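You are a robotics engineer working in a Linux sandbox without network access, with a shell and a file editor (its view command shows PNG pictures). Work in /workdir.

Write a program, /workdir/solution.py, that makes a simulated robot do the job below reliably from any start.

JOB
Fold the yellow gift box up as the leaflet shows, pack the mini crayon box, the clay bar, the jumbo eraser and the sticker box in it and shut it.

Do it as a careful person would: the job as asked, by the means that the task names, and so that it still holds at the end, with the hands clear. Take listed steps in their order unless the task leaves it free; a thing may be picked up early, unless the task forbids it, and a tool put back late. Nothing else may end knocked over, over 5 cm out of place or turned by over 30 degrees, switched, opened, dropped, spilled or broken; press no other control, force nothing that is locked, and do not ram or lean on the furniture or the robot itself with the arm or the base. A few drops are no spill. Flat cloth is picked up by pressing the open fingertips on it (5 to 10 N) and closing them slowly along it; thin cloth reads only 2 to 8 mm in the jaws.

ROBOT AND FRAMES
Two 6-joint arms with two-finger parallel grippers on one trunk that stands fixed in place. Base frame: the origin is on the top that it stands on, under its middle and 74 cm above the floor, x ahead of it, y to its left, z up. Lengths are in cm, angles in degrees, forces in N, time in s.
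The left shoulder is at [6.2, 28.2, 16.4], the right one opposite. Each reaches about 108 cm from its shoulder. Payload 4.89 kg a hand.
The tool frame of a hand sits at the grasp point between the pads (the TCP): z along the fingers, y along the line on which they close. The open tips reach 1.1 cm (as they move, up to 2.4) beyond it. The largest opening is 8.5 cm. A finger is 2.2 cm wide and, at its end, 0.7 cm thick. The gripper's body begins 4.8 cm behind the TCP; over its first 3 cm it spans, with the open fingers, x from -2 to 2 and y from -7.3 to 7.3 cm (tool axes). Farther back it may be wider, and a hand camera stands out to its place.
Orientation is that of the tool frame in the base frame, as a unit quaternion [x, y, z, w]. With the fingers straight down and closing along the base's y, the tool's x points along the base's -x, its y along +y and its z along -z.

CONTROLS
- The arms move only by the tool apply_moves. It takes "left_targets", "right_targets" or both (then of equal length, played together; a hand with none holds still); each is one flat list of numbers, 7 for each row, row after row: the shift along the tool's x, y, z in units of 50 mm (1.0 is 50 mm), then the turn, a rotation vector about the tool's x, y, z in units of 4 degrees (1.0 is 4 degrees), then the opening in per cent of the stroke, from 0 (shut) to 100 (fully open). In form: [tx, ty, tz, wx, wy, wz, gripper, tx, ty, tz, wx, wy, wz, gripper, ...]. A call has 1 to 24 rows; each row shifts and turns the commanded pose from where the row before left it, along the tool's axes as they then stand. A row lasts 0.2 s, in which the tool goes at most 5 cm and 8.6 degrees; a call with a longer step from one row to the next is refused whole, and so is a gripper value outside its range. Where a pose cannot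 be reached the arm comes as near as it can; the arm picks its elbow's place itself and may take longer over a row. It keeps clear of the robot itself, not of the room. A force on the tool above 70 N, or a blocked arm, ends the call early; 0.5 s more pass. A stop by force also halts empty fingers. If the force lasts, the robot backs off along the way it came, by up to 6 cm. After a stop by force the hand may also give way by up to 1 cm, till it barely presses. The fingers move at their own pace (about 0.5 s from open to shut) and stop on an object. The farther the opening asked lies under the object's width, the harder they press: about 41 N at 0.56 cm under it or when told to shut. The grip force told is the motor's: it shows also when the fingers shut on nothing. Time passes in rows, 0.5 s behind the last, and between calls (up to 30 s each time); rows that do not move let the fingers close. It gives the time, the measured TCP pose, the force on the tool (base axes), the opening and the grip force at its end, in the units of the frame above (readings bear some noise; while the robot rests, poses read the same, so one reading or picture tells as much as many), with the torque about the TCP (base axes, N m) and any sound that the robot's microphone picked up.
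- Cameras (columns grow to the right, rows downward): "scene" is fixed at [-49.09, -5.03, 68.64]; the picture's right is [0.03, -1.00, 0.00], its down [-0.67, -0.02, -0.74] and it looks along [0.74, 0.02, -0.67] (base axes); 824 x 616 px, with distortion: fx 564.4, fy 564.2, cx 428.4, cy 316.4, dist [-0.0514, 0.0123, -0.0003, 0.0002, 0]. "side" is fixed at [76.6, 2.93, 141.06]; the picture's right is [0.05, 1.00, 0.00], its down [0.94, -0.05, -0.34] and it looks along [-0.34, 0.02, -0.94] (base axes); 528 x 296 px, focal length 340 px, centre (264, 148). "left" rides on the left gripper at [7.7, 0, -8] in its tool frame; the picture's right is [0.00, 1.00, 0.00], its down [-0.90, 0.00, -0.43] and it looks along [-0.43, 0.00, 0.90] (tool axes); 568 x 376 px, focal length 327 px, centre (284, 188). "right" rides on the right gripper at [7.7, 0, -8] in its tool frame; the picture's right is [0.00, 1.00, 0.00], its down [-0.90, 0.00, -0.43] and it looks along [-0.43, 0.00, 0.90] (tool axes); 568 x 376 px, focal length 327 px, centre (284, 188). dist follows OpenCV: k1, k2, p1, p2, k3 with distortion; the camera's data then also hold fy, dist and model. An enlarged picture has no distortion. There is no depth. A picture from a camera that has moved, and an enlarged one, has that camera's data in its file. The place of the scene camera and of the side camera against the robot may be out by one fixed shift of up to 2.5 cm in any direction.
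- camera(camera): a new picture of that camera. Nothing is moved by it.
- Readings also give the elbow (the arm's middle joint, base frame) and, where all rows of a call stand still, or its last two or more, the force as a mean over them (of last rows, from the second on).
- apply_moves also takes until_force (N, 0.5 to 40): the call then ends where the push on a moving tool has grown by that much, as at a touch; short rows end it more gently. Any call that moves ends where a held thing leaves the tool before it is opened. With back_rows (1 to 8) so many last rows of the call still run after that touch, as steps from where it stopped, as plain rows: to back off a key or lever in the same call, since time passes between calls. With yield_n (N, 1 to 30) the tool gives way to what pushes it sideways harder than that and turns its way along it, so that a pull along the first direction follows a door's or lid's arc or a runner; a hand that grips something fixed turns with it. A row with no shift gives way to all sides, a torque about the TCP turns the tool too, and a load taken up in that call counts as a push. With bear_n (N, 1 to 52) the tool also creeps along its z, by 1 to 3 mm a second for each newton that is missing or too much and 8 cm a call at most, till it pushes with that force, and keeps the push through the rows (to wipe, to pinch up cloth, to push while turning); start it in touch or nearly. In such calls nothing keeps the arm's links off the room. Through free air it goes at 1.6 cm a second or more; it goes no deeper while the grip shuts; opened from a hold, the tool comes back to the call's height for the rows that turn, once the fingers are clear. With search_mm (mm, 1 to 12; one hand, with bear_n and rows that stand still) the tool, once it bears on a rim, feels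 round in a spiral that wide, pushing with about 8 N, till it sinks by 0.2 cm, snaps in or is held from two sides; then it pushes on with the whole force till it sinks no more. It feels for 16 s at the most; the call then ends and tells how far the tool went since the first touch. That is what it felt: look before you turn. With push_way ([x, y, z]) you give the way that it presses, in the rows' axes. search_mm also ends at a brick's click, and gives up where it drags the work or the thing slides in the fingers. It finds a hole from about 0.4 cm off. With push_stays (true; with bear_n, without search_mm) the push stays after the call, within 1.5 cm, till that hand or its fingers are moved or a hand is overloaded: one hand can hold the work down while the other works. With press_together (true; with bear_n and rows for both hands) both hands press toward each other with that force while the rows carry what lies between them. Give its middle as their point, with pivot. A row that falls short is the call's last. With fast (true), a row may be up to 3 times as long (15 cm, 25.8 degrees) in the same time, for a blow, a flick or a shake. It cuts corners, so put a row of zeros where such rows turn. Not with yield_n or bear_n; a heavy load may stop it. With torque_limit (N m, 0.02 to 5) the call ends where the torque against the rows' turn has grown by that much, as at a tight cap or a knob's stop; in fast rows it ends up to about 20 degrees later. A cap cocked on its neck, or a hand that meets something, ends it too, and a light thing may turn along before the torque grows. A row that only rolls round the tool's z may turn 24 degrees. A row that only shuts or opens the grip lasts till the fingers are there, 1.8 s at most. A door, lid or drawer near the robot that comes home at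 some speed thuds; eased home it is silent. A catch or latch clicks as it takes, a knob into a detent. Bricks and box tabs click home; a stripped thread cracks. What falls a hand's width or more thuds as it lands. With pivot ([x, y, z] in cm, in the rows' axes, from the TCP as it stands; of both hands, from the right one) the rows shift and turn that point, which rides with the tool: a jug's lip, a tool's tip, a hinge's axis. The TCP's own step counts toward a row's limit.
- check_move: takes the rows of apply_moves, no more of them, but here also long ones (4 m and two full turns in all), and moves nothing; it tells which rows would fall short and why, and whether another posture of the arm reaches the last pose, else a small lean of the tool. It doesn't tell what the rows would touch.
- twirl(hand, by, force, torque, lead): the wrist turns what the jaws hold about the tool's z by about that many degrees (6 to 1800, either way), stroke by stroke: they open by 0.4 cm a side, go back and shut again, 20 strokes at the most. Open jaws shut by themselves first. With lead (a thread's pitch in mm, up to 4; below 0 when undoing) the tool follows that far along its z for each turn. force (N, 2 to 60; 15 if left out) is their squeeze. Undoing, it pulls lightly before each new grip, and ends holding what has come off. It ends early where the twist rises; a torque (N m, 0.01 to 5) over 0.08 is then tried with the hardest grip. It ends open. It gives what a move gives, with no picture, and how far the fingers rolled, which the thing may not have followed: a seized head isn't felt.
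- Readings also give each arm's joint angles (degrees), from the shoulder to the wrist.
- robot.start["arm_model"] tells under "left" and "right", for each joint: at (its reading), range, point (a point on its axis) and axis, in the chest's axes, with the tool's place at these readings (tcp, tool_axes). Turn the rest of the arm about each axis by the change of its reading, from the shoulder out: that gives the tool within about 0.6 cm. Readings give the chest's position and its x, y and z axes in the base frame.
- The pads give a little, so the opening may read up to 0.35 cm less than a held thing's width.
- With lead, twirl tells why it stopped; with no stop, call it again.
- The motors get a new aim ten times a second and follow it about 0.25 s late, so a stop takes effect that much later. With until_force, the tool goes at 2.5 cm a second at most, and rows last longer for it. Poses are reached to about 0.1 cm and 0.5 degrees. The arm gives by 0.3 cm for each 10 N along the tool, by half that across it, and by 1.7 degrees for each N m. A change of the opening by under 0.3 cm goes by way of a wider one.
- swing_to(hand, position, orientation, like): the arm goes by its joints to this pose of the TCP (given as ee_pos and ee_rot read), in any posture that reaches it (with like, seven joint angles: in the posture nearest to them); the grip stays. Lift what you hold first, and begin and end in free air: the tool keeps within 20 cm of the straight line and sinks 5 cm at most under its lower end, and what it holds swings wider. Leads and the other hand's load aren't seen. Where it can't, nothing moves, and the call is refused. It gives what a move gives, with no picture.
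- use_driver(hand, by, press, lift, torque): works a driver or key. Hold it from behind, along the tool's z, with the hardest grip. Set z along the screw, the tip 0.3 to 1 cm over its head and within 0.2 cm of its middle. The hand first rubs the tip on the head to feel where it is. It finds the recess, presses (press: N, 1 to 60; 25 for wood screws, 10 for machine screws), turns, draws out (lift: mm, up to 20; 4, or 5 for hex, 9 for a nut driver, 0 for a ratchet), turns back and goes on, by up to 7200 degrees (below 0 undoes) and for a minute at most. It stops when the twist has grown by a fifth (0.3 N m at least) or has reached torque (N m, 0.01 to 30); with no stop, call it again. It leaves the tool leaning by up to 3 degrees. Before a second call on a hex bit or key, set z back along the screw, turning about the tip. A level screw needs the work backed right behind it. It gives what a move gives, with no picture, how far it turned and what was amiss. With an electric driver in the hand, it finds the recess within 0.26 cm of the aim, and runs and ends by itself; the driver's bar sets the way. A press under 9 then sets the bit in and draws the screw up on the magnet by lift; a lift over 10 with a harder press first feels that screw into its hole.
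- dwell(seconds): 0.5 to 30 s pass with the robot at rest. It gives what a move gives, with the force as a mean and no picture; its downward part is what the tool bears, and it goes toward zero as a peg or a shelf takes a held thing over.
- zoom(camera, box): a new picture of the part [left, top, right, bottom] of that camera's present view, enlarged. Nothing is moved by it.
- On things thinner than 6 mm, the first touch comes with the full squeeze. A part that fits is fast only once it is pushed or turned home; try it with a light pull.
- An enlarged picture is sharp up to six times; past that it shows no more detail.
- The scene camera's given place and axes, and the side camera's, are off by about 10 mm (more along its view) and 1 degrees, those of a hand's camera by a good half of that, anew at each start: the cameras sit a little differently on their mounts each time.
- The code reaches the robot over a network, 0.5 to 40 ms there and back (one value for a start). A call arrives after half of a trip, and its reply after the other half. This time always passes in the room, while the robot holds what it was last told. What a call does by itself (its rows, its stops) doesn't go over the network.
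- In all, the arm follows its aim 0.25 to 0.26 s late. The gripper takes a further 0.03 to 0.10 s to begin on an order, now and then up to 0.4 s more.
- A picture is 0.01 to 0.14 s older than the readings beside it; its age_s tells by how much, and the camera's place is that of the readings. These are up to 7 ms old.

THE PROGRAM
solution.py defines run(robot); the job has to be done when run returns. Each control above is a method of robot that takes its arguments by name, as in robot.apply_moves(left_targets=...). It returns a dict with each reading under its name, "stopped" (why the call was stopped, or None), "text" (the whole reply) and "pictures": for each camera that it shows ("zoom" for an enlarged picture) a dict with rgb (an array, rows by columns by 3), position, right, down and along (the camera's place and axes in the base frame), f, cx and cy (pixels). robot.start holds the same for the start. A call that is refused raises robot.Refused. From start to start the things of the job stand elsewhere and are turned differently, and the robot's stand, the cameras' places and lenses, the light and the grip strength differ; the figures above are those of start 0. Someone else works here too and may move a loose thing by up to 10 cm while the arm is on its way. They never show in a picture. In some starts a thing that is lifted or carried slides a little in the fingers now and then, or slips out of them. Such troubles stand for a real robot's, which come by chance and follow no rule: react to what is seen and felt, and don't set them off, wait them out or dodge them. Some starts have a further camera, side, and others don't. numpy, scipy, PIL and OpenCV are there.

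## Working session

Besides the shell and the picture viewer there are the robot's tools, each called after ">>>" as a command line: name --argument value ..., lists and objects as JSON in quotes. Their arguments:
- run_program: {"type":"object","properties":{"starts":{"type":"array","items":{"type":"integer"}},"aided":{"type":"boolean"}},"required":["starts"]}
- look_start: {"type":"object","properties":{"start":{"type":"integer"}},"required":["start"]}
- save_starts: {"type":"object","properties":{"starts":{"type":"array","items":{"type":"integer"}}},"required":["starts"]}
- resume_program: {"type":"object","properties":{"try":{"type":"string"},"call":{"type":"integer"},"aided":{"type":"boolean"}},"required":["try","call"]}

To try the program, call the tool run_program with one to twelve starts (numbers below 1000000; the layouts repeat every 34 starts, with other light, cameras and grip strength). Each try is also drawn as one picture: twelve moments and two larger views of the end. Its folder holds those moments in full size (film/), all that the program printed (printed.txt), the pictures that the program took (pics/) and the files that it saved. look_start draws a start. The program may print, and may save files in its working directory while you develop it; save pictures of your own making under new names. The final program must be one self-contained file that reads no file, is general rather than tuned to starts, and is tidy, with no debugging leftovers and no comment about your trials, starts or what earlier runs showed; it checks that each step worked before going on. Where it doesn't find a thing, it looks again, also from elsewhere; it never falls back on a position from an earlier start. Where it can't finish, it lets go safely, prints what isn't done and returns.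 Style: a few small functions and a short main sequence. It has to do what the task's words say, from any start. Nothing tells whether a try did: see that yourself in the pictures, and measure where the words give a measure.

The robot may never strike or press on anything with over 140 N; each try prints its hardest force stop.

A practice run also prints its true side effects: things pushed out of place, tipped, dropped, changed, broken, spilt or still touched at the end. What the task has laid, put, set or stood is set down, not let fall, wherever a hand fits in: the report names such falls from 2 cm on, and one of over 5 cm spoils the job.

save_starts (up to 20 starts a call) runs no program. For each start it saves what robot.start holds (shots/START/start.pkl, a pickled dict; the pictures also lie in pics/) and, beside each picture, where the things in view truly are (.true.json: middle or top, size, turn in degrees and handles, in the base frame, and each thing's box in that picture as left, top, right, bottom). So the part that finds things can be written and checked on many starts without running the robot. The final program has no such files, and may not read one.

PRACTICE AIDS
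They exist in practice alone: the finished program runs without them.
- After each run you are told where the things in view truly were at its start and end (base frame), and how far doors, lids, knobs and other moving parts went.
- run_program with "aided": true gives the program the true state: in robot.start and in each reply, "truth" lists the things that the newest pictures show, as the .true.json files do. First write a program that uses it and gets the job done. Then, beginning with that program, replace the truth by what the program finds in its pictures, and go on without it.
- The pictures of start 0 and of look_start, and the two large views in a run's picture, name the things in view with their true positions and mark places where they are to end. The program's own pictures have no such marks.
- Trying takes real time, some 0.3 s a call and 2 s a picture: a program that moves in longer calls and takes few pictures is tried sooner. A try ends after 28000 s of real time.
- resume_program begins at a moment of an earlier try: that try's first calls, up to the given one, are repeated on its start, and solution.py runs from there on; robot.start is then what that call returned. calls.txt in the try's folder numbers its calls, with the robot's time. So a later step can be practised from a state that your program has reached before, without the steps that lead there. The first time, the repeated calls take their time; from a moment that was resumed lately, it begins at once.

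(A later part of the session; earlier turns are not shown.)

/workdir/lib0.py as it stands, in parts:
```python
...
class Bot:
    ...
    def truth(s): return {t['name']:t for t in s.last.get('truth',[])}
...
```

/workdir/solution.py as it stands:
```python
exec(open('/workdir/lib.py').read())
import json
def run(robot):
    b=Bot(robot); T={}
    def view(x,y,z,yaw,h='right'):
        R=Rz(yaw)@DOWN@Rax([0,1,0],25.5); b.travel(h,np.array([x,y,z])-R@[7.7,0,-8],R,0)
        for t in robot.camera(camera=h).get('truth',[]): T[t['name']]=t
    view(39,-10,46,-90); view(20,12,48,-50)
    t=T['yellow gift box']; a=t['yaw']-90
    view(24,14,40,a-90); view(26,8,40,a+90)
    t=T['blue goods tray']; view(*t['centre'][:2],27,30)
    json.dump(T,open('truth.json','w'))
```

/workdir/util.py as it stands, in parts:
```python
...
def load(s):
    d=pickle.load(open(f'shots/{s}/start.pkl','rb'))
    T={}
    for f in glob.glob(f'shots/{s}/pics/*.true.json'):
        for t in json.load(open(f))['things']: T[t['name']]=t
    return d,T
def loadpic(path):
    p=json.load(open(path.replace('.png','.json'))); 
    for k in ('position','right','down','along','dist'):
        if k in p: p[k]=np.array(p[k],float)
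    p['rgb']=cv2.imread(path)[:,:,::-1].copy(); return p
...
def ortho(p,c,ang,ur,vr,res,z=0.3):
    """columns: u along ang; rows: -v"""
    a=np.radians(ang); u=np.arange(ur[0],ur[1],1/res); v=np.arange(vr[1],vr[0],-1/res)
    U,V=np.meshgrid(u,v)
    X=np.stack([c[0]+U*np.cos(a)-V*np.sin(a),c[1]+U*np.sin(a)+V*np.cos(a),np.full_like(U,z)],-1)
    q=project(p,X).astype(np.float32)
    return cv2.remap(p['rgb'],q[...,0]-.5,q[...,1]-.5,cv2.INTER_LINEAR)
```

```bash
cd /workdir; for r in 027 028 029 030 031 032 033 034 035 037 038; do echo "=== $r"; cat runs/${r}_start0/solution.py | tail -n +2; done; cat runs/027_start0/printed.txt | cut -c1-170
```

```text
=== 027
def run(robot):
    b=Bot(robot); t=state(b,None,('scene','side'))['blue goods tray']
    b.travel('left',*HOME['left'],0); b.travel('right',*HOME['right'],0)
    slide_tray(b,t['centre'],t['yaw'],(34,-25)); home(b,'right')
    f=place(b)
    hold(f,'left',[0,2],ori(180-360,90,25),25)
    raise_flap(f,'right',[0,-8.65],90,4.75,to=137); rise(b,'right',9)
    home(b,'left'); f=locate(b)
    hold(f,'right',[0,-2],ori(0,-90,20),25)
    raise_flap(f,'left',[-1,8.65],-90,4.75,to=137); rise(b,'left',9); state(b,'s2',('scene','side'))
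    home(b,'left'); f=locate(b)
    hold(f,'right',[-4.5,0],ori(90,180,30),25); print('T',b.last['time'])
    for sv in (1,-1): ear(f,'left',1,sv,150,-180,dbg=sv>0); rise(b,'left',9); state(b,'ear',('left','side'))
    snap(b,f.o,'side')
=== 028
def run(robot):
    b=Bot(robot); f=locate(b); print(f.F('right'))
    front_up(f,'left'); front_roll(f,'left'); snap(b,f.o,'side')
=== 029
def run(robot):
    b=Bot(robot); f=locate(b); print(f.F('right'))
    front_up(f,'left'); front_roll(f,'left'); snap(b,f.o,'side')
=== 030
def run(robot):
    b=Bot(robot); f=locate(b); h='left'; b.grip[h]=0
    def S(t): state(b,f"{t} {f.F(h)} gap {b.last[h+'_finger_gap']} {b.last[h+'_finger_force']}",('side',h,'right'))
    S('start'); b.r.zoom(camera='right',box=[0,0,284,188]); b.r.zoom(camera='left',box=[170,170,400,330])
    def W(F,w=0.95,r=1.85):
        p=np.array([7.15,.15])+r*cs(F)+(w/2-.15)*cs(F+90); return f.w([p[0],0,p[1]],ori(-90,0,90-F),0)
    for F,w in ((90,1.8),(85,1.6),(80,1.4),(75,1.2),(70,1),(65,1),(75,1),(85,1),(90,1),(93,1)):
        b.play(h,[W(F,w)]*2); S(F)
    b.go(h,g=30); rise(b,h,10); S('end')
=== 031
def run(robot):
    b=Bot(robot); f=locate(b); front_roll(f,'left'); snap(b,f.o,'side')
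=== 032
def run(robot):
    b=Bot(robot); f=locate(b); h='left'
    def S(t): state(b,f"{t} {f.F(h)} gap {b.last[h+'_finger_gap']} {b.last[h+'_finger_force']}",('side',h,'right'))
    def W(tilt,w,z,g=0):
        R=ori(-90,0,tilt); return f.w([7.3+3.5*max(0,np.sin(np.radians(-tilt))),0,z],R,g,(0,w/2*np.sign(R[0,1]),0))
    b.play(h,[W(0,3.2,1.2,38)],step=.5); S('a'); b.play(h,[W(-12,3.6,1.25,42)],step=.5,turn=4); S('b')
    b.play(h,[W(-12,2.8,1.25)]*3); S('shut')
    z=1.25
    for t in (-8,-4,0,3,-4,-10,-4,0,3,-4,-10,-4,0):
        w=b.last[h+'_finger_gap']; z+=np.clip(f.F(h)[2]/50,-.1,.2)
        b.play(h,[W(t,w,z)]*2,turn=4); S(f'{t} z{z:.2f}')
    b.go(h,g=30); rise(b,h,10); S('end')
=== 033
def run(robot):
    b=Bot(robot); f=locate(b); h='left'
    def S(t,h=h): state(b,f"{t} {f.F(h)} {f.tip(h)}",('side','left','right'))
    R=ori(-180)
    for v in (4.5,-4.5):
        f.over(h,[6.8,v,6],R,z=7); f.go(h,[6.8,v,4],R,until_force=2,step=.25); S('touch')
        for n in (8,16,25): b.press(h,n,False); S(n)
        print(b.last['text'][-300:])
        rise(b,h,7); S('up')
    home(b,'right')
    hold(f,'left',[2,0],ori(-90,0,30),25); S('hold')
    for sv in (-1,1):
        ear(f,'right',-1,sv,150,0); S('ear','right')
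    home(b,'right'); snap(b,f.o,'side'); snap(b,f.o,'scene')
=== 034
def run(robot):
    b=Bot(robot); home(b,'left'); f=locate(b)
    def S(t,h='right'): state(b,f"{t} {f.F(h)}",('side','left','right'))
    take_side(f,0,30)
    B=np.array([42,-1.5,-20]); A=np.r_[f.o[:2],f.a]; M=A+np.r_[cs(f.a)*6,0]
    b.play('right',[side_grip(Fr(b,*q),0,30) for q in list(np.linspace(A,M,3))+list(np.linspace(M,B,12))],step=2)
    f=Fr(b,*B); S('moved')
    hold(f,'left',[-19,2],ori(-180,90,25),25); S('hold')
    for t in range(15,91,15):
        b.play('right',[side_grip(f,t-7,30),side_grip(f,t,30)]); S(t)
    robot.dwell(seconds=6); snap(b,f.o,'scene')
    b.play('right',[side_grip(f,t,30) for t in (80,70,60,55)]); leave_side(f); S('rel')
    raise_flap(f,'right',[-19.5,-8.2],90,3.9,to=158); S('w1')
    home(b,'left'); hold(f,'right',[-19,-2],ori(0,-90,25),25)
    raise_flap(f,'left',[-19.5,8.2],-90,3.9,to=158); S('w2','left')
    rise(b,'left',10);hold(f,'right',[-16,-3],ori(0,-90,30),25)
    raise_flap(f,'left',[-25.2,2],0,3.9,to=158); S('tuck','left')
    home(b,'left'); home(b,'right'); S('end'); snap(b,f.o+f.M@[-12,0,0],'scene',25);  snap(b,f.o+f.M@[-12,0,0],'side',25)
=== 035
def run(robot):
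    b=Bot(robot); f=Fr(b,42,-1.3,-19.5)
    def S(t,h='right'): state(b,f"{t} {f.F(h)}",('side','left','right'))
    home(b,'left'); hold(f,'right',[-17,-2],ori(90,0,20),30); S('hold')
    raise_flap(f,'left',[-21,8.2],-90,3.9,to=160); S('w2','left')
    raise_flap(f,'left',[-25.2,2],0,3.9,to=162); S('tuck','left')
    home(b,'left'); home(b,'right',16); S('end'); snap(b,f.o+f.M@[-12,0,0],'side',25)
    take_side(f,41,30+11); 
    b.play('right',[side_grip(f,t,41-11*(41-t)/41) for t in np.linspace(41,0,8)]); S('down'); leave_side(f); home(b,'right',16); S('rel')
    snap(b,f.o+f.M@[-8,0,5],'scene',25); snap(b,f.o+f.M@[-8,0,5],'side',25)
=== 037
def run(robot):
    b=Bot(robot); f=Fr(b,42,-1.3,-19.5)
    def S(t,h='right'): state(b,f"{t} {f.F(h)}",('side','left','right'))
    raise_flap(f,'left',[-25.2,2],0,3.9,to=108); S('tuck','left')
    home(b,'left'); home(b,'right',16)
    take_side(f,41,30+11); 
    b.play('right',[side_grip(f,t,41-11*(41-t)/41) for t in np.linspace(41,0,8)]); leave_side(f); home(b,'right',16); S('rel')
    f=locate(b); shut(f)
    home(b,'left',16); home(b,'right',16); robot.dwell(seconds=20); S('end')
    snap(b,f.o+f.M@[0,0,5],'scene',15); snap(b,f.o+f.M@[0,0,5],'side',15)
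=== 038
def run(robot):
    b=Bot(robot); f=locate(b); shut(f)
    home(b,'left',16); home(b,'right',16); robot.dwell(seconds=20); state(b,'end',('side','left','right'))
    snap(b,f.o+f.M@[0,0,5],'scene',15); snap(b,f.o+f.M@[0,0,5],'side',15)
rim 0.27
at [23.7 21.   0. ] 21.0
at [30.4  7.7  0. ] 12.0
at [30.1  9.7  0. ] 19.0
at [30.3  6.6  0. ] 18.0
at [30.2  7.5  0. ] 22.0
at [30.2  6.4  0. ] 21.0
edge -0.05 z0.12 F13 lift F [-0.94 -6.07  6.9 ] 0.3
edge 0.03 z0.04 F13 lift F [-3.51  5.63  6.6 ] 0.21
## s2 ([30.3, 6.4, 0.1], 21.0, 0) Ls=79 Rs=79
T 170.2
## 0.0 [1.91 0.23 0.8 ] ([30.3, 6.3, 0.1], 21.0, 0) Rfe=14 Rs=80 Ls=79
## 15.0 [-0.29  0.65  0.3 ] ([30.3, 6.3, 0.1], 21.0, 0) Rfe=22 Rs=84 Ls=79
## 30.0 [ 1.23  1.24 -0.6 ] ([30.3, 6.3, 0.1], 21.0, 0) Rfe=33 Rs=84 Ls=79
## 45.0 [ 0.35  0.08 -0.1 ] ([30.3, 6.3, 0.1], 21.0, 0) Rfe=45 Rs=84 Ls=79
## 60.0 [ 1.11 -0.75  0.8 ] ([30.3, 6.3, 0.1], 21.0, 0) Rfe=59 Rs=84 Ls=79
## 75.0 [ 0.55  0.86 -0.2 ] ([30.3, 6.3, 0.1], 21.0, 0) Rfe=75 Rs=84 Ls=79
## 90.0 [0.27 0.97 0.3 ] ([30.3, 6.3, 0.1], 21.0, 0) Rfe=90 Rs=84 Ls=79
## 105.0 [0.57 0.1  0.2 ] ([30.3, 6.4, 0.1], 21.0, 0) Rfe=104 Rs=83 Ls=79
## 120.0 [0.46 0.36 0.2 ] ([30.3, 6.4, 0.1], 21.0, 0) Rfe=120 Rs=81 Ls=79
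## 135.0 [ 0.56 -0.22 -0.4 ] ([30.3, 6.4, 0.1], 21.0, 0) Rfe=135 Rs=79 Ls=79
## 150.0 [-0.31 -0.52  0.5 ] ([30.3, 6.4, 0.1], 21.0, 0) Rfe=150 Rs=77 Ls=79
ear F [-0.31 -0.52  0.5 ]
## ear ([30.3, 6.4, 0.1], 21.0, 0) Rfe=88 Rs=77 Ls=79
ear F [-0.64  0.57  0.1 ]
## ear ([30.3, 6.4, 0.1], 21.0, 0) Lfe=88 Rs=77 Ls=76
```

```bash
cd /workdir; for r in 030 031 032 034 035; do echo "=== $r"; cat runs/${r}_start0/printed.txt | cut -c1-170 | head -40; done; python lay.py
```

```text
=== 030
## start [-9.17  2.34 10.9 ] gap 1.85 40.2 ([30.3, 6.4, 0.1], 21.0, 0) T=93 I=68 F=89 Lfe=90 Rfe=90 Rs=90 Ls=90
## 90 [-7.92 -0.82 16.2 ] gap 1.85 41.0 ([30.3, 6.4, 0.1], 21.0, 0) T=92 I=69 F=89 Lfe=90 Rfe=90 Rs=90 Ls=90
## 85 [-13.23   1.54  17.8 ] gap 1.5 39.2 ([30.3, 6.5, 0.1], 21.0, 0) T=78 I=90 F=89 Lfe=90 Rfe=90 Rs=89 Ls=89
## 80 [-20.63   0.1   21.2 ] gap 1.28 40.0 ([30.4, 6.5, 0.1], 21.0, 0) T=72 I=100 F=89 Lfe=90 Rfe=90 Rs=89 Ls=89
## 75 [-24.46   0.18  22.1 ] gap 1.47 40.2 ([30.5, 6.6, 0.1], 21.0, 0) T=72 I=98 F=89 Lfe=90 Rfe=90 Rs=89 Ls=89
## 70 [-28.77  -2.13  19.4 ] gap 1.73 40.8 ([30.7, 6.6, 0.2], 21.0, 0) T=72 F=88 I=93 Lfe=90 Rfe=90 Rs=89 Ls=89
## 65 [-32.01  -0.24  24.7 ] gap 1.98 41.0 ([30.9, 6.7, 0.2], 21.0, 0) T=71 F=88 I=89 Lfe=90 Rfe=90 Rs=89 Ls=89
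## 75 [-13.95  -1.18  20.2 ] gap 1.58 35.9 ([30.9, 6.7, 0.1], 21.0, 0) T=80 F=89 I=87 Lfe=90 Rfe=90 Rs=89 Ls=89
## 85 [-4.22  1.3  16.8 ] gap 1.58 35.1 ([30.9, 6.7, 0.1], 21.0, 0) T=80 I=87 F=89 Lfe=90 Rfe=90 Rs=89 Ls=89
## 90 [ 2.12  1.33 15.6 ] gap 1.58 35.6 ([30.8, 6.7, 0.1], 21.0, 0) T=75 I=92 F=90 Lfe=91 Rfe=91 Rs=88 Ls=88
## 93 [ 4.78 -2.9  10.5 ] gap 1.58 35.2 ([30.8, 6.7, 0.1], 21.0, 0) T=74 I=94 F=91 Lfe=92 Rfe=92 Rs=88 Ls=88
## end [ 0.22  0.56 -0.5 ] gap 2.53 0.0 ([30.6, 6.6, 0.1], 21.0, 0) I=58 T=52 F=52 Rs=80 Ls=80 Lfe=87 Rfe=87
=== 031
## (11.5, 6.8, 35)[ 0.21 -0.29  0.6 ] ([30.3, 6.4, 0.1], 21.0, 0) I=3 T=42 F=48 Rs=77 Lfe=88 Rfe=88 Ls=76
## (8, 7.2, 35)[0.81 0.44 0.4 ] ([30.3, 6.4, 0.1], 21.0, 0) T=46 I=3 F=68 Lfe=88 Rfe=88 Rs=77 Ls=76
## (5.5, 7.2, 35)[0.18 0.47 1.1 ] ([30.3, 6.4, 0.1], 21.0, 0) T=51 I=4 F=83 Lfe=91 Rfe=91 Rs=77 Ls=76
## (3.8, 6.7, 35)[1.28 0.26 1.9 ] ([30.3, 6.4, 0.1], 21.0, 0) T=56 I=6 F=93 Lfe=106 Rfe=106 Rs=80 Ls=80
## (3.3, 5.2, 30)[ 4.6  -1.12  9.  ] ([30.3, 6.4, 0.1], 21.0, 0) T=67 I=16 F=92 Lfe=110 Rfe=110 Rs=84 Ls=84
## (3.7, 3.3, 20)[-1.24  1.23 16.4 ] ([30.3, 6.4, 0.1], 21.0, 0) T=75 F=91 I=35 Lfe=106 Rfe=106 Rs=92 Ls=92
## (4.4, 2.2, 10)[-1.1   0.21  3.1 ] ([30.3, 6.4, 0.1], 21.0, 0) T=91 F=89 I=48 Lfe=91 Rfe=91 Rs=89 Ls=89
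## (4.5, 1.4, 3)[-2.14 -1.11  1.5 ] ([30.3, 6.4, 0.1], 21.0, 0) F=88 T=96 I=52 Lfe=90 Rfe=90 Rs=90 Ls=90
## (5, 1.4, 0)[-2.68 -1.97  1.3 ] ([30.3, 6.4, 0.1], 21.0, 0) F=89 T=96 I=58 Lfe=90 Rfe=90 Rs=90 Ls=90
## (5.5, 1.6, 0)[-4.68  1.48 -1.  ] ([30.3, 6.4, 0.1], 21.0, 0) F=89 T=96 I=62 Lfe=90 Rfe=90 Rs=90 Ls=90
## (6, 1.8, 0)[-11.21   0.66  -0.4 ] ([30.4, 6.5, 0.1], 21.0, 0) F=89 T=96 I=64 Lfe=90 Rfe=90 Rs=90 Ls=90
## (6.4, 1.9, 0)[-15.26   1.25   1.4 ] ([30.6, 6.6, 0.1], 21.0, 0) F=89 T=95 I=65 Lfe=90 Rfe=90 Rs=90 Ls=90
## (6.7, 1.9, 0)[-19.08   0.25   2.7 ] ([30.7, 6.6, 0.1], 21.0, 0) F=89 T=95 I=65 Lfe=90 Rfe=90 Rs=90 Ls=90
## back ([30.7, 6.6, 0.1], 21.0, 0) T=93 F=88 I=53 Lfe=90 Rfe=90 Rs=89 Ls=89
## end ([30.7, 6.6, 0.1], 21.0, 0) I=33 T=54 Rs=80 F=51 Ls=80 Rfe=88 Lfe=88
=== 032
## a [ 0.38 -0.68  1.6 ] gap 3.25 1.5 ([30.3, 6.4, 0.1], 21.0, 0) I=53 F=88 T=96 Rfe=90 Lfe=90 Rs=90 Ls=90
## b [0.29 1.6  3.3 ] gap 3.64 2.5 ([30.3, 6.4, 0.1], 21.0, 0) I=60 F=89 T=96 Rfe=90 Lfe=90 Rs=90 Ls=90
## shut [10.63  1.17  2.8 ] gap 1.64 38.2 ([30.3, 6.4, 0.2], 21.0, 0) I=111 F=90 T=69 Rfe=90 Lfe=90 Rs=89 Ls=89
## -8 z1.31 [-2.33  1.75  0.5 ] gap 1.28 35.8 ([30.3, 6.4, 0.2], 21.0, 0) I=112 F=90 T=68 Rfe=90 Lfe=90 Rs=88 Ls=88
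## -4 z1.32 [-3.35  2.14  0.8 ] gap 0.96 40.6 ([30.3, 6.4, 0.2], 21.0, 1) I=113 F=90 T=67 Rfe=90 Lfe=90 Rs=88 Ls=88
## 0 z1.33 [-3.07 -0.75 -5.8 ] gap 0.92 39.3 ([30.3, 6.4, 0.2], 21.0, 0) I=114 F=90 T=66 Rfe=90 Lfe=90 Rs=88 Ls=88
## 3 z1.23 [ -3.59  -2.37 -10.8 ] gap 0.95 40.2 ([30.3, 6.5, 0.2], 21.0, 0) I=114 F=90 T=65 Rfe=90 Lfe=90 Rs=88 Ls=88
## -4 z1.13 [-4.46  2.89  1.7 ] gap 0.95 40.8 ([30.4, 6.5, 0.2], 21.0, 1) I=112 F=90 T=68 Rfe=90 Lfe=90 Rs=88 Ls=88
## -10 z1.17 [-9.33  1.65  4.8 ] gap 1.25 40.3 ([30.4, 6.5, 0.3], 21.0, 1) I=103 F=90 T=78 Rfe=90 Lfe=90 Rs=89 Ls=89
## -4 z1.26 [-1.71  1.41  1.  ] gap 0.95 40.5 ([30.4, 6.5, 0.3], 21.0, 1) I=108 F=90 T=72 Rfe=90 Lfe=90 Rs=89 Ls=89
## 0 z1.28 [ 0.45 -0.5  -4.2 ] gap 0.92 39.5 ([30.4, 6.5, 0.2], 21.0, 0) I=109 F=90 T=71 Rfe=90 Lfe=90 Rs=88 Ls=88
## 3 z1.20 [-1.15  2.58 -9.6 ] gap 0.95 39.8 ([30.4, 6.5, 0.2], 21.0, 0) I=110 F=90 T=70 Rfe=90 Lfe=90 Rs=88 Ls=88
## -4 z1.10 [-2.3   3.77  2.5 ] gap 0.95 40.2 ([30.4, 6.5, 0.2], 21.0, 1) I=108 F=90 T=73 Rfe=90 Lfe=90 Rs=88 Ls=88
## -10 z1.15 [-8.9   4.17  6.  ] gap 1.22 39.9 ([30.4, 6.4, 0.3], 21.0, 1) I=102 F=90 T=78 Rfe=90 Lfe=90 Rs=89 Ls=89
## -4 z1.27 [-2.05 -3.39 -0.4 ] gap 0.96 40.8 ([30.4, 6.4, 0.3], 21.0, 1) I=108 F=90 T=72 Rfe=90 Lfe=90 Rs=89 Ls=89
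## 0 z1.26 [-0.79 -0.66 -6.2 ] gap 0.91 39.7 ([30.4, 6.5, 0.2], 21.0, 1) I=109 F=90 T=71 Rfe=90 Lfe=90 Rs=88 Ls=88
## end [-0.37 -0.4  -0.6 ] gap 2.59 0.1 ([30.4, 6.5, 0.1], 21.0, 0) T=72 I=107 F=90 Rs=88 Ls=88 Rfe=90 Lfe=90
=== 034
side gap 0.25 [-0.37 -0.4   1.7 ]
## moved [-0.88  0.96  4.3 ] ([42.0, -1.3, 0.2], -19.0, 0) Ls=90 Lfe=90 Lbe=92 I=85 T=94 F=89 Rbe=92 Rs=90
!! limits left [  24.37  -12.83  142.3   131.5    65.08 -175.18]
## hold [-0.14 -0.79  0.3 ] ([41.9, -1.3, 0.2], -19.0, 0) Ls=90 Lbe=91 I=85 T=94 F=89 Rbe=92
## 15 [ 2.   -0.23  2.4 ] ([41.7, -1.2, 2.1], -19.0, 15) Ls=90 Lid=2 Lbe=91 B=13 I=85 T=94 F=89 Rbe=91
## 30 [ 3.05 -0.49  2.7 ] ([41.1, -1.0, 3.9], -19.0, 30) Ls=90 Lid=2 Lbe=91 B=28 I=85 T=94 F=89 Rbe=91
## 45 [3.68 1.87 2.5 ] ([40.0, -0.6, 5.3], -19.0, 45) Ls=90 Lid=2 Lbe=91 B=43 I=85 T=94 F=89 Rbe=91
## 60 [4.55 2.4  1.8 ] ([38.6, -0.2, 6.4], -19.0, 59) Ls=90 Lbe=91 B=58 I=85 T=94 Rbe=91 F=89
## 75 [6.17 2.35 1.7 ] ([37.0, 0.4, 7.1], -19.0, 74) Ls=90 Lbe=90 B=74 I=85 T=94 Rbe=91 F=89
## 90 [3.89 2.48 2.8 ] ([35.3, 1.0, 7.3], -19.0, 89) Ls=90 Lbe=90 B=89 I=86 Rbe=90 T=94 F=89
## rel [ 0.33  0.55 -0.1 ] ([40.3, -0.8, 4.9], -19.0, 41) B=41 Rbe=90 Ls=90 Lfe=90 T=94 Lbe=90
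edge -0.13 z0.04 F10 lift F [-0.89 -8.95 15.2 ] 0.47
## w1 [ 0.14 -0.38  0.  ] ([40.3, -0.7, 4.9], -20.0, 41) Lw=90 B=41 Rbe=90 Lbe=90 Ls=90 Rs=90 T=94
edge -0.07 z0.18 F17 lift F [0.43 0.58 1.4 ] 0.17
## w2 [ 0.27  0.42 -0.7 ] ([40.3, -0.7, 4.9], -20.0, 41) Lw=90 B=41 Lbe=90 Rbe=90 Rs=90 Ls=90 T=94
edge -0.04 z0.11 F9 lift F [-0.47 -0.17  0.9 ] 0.4
## tuck [-0.18 -0.38  0.1 ] ([40.6, -2.9, 4.6], -24.0, 38) Lw=100 B=38 Lbe=90 Rbe=90 Ls=90 Rs=90 T=93
## end [-0.49  0.46  0.  ] ([40.6, -2.9, 4.6], -24.0, 38) Lfe=90 T=93 Ls=90 F=89 I=86 Lbe=90 Rs=90 B=38
=== 035
## hold [-3.51 -8.35 29.5 ] ([40.3, -0.7, 4.9], -20.0, 41) Lw=90 B=41 Lbe=90 Rbe=90 Ls=90 Rs=90 T=94
edge -0.09 z0.15 F14 lift F [-3.38  8.03 10.8 ] 0.45
fold F [-0.09  1.45  2.4 ]
## w2 [ 0.03  0.22 -0.1 ] ([40.3, -0.7, 4.9], -19.0, 41) Rw=92 Lw=90 B=41 Lbe=90 Rbe=90 Ls=90 Rs=90 T=94
edge -0.12 z0.01 F14 lift F [-6.72 -1.11  8.  ] 0.45
fold F [-0.69 -0.46  2.9 ]
## tuck [ 0.15  0.48 -0.1 ] ([40.4, -0.7, 4.9], -20.0, 41) lid flap=92 Lw=90 B=41 Lbe=90 Rw=92 Rbe=90 Ls=90 Rs=90 T=93
## end [-0.27  0.75 -0.2 ] ([40.4, -0.7, 4.8], -20.0, 41) Ls=90 T=93 F=89 I=86 Lbe=90 Rs=90 B=41 Rw=92 Rbe=90
side gap 0.28 [0.32 0.01 0.1 ]
## down [3.57 0.41 8.6 ] ([42.3, -1.4, 0.6], -19.0, 3) Ls=90 Lbe=90 I=86 T=93 F=89 B=40 Rbe=90 Rs=90 Lw=90
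## rel [-0.01  0.63  1.  ] ([42.3, -1.4, 0.2], -19.0, 0) Ls=90 T=93 Lw=90 Lbe=90 I=86 Rw=92 F=89 B=40
```

View /tmp/a.png

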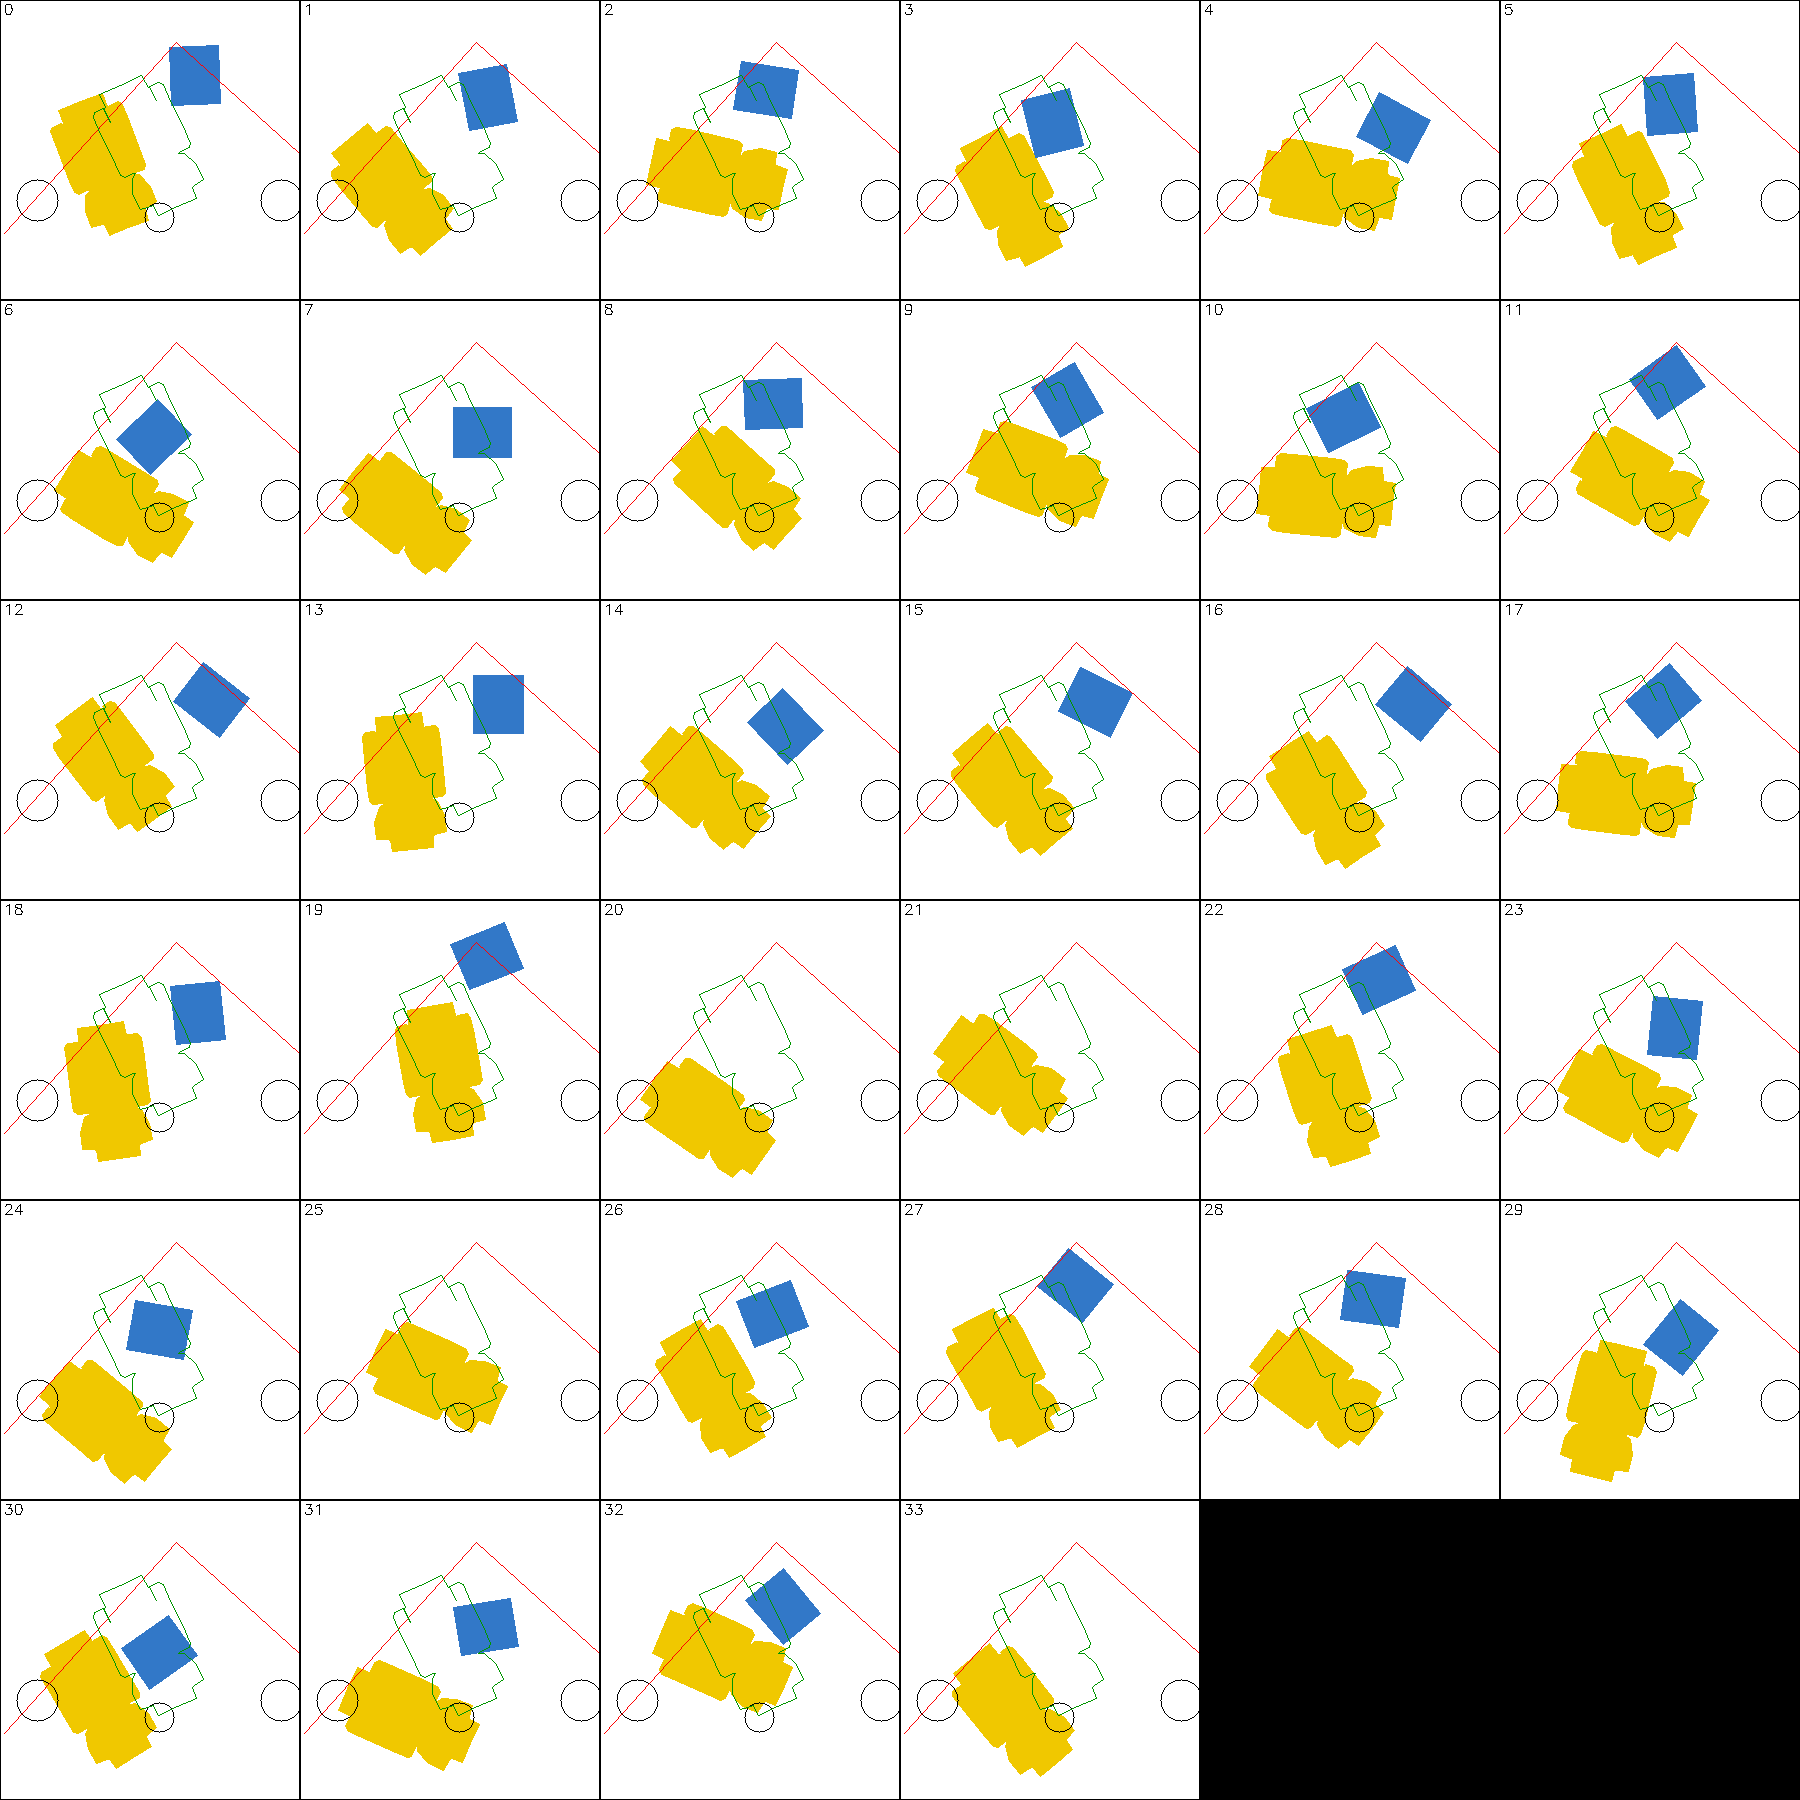

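```bash
cd /workdir; cat runs/*/printed.txt | grep '!!' | sed 's/t[0-9]* //; s/[0-9.]\+/N/g' | cut -c1-260 | sort | uniq -c | sort -rn | head -20
cat > t2.py <<'E'
from util import *
ims=[]
for s in (20,25,21,33,6,19,29,44):
    p=loadpic(sorted(glob.glob(f'runs/039_start{s}/pics/*_right.png'))[-1]); T=json.load(open(f'runs/039_start{s}/truth.json')); t=T['blue goods tray']
    ims.append(ortho(p,t['centre'],t['yaw'],(-12,12),(-10,10),14,2.1))
cv2.imwrite('/tmp/a.png',np.vstack([np.hstack(ims[:4]),np.hstack(ims[4:])])[...,::-1])
E
python t2.py
```

```text
     16 !! leftN ["left hand out of reach, approached as far as the arm can: row N (row N: the arm would meet the robot's body; short by N cm and N degrees)"]
      6 !! rightN ['right hand out of reach, approached as far as the arm can: row N (row N: the arm would meet the other arm; short by N cm and N degrees)']
      3 !! leftN ['stopped in row N (left hand): the held thing left the tool; the commanded pose is now the measured one']
      2 !! rightN ["stopped in row N (left hand): the arm was blocked (arm near the robot's body); the commanded pose is now the measured one"]
      2 !! leftN ['stopped in row N (left hand): the force on the tool passed its limit at N N (the readings are from after the stop); the commanded pose is now the measured one']
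      1 !! rightN ['stopped in row N (left hand): the arm was blocked (hand on something outside); the commanded pose is now the measured one']
      1 !! limits lef[  N  -N  N   N    N -N]
      1 !! leftN ['heard: click, click', ['heard: click, click']]
```

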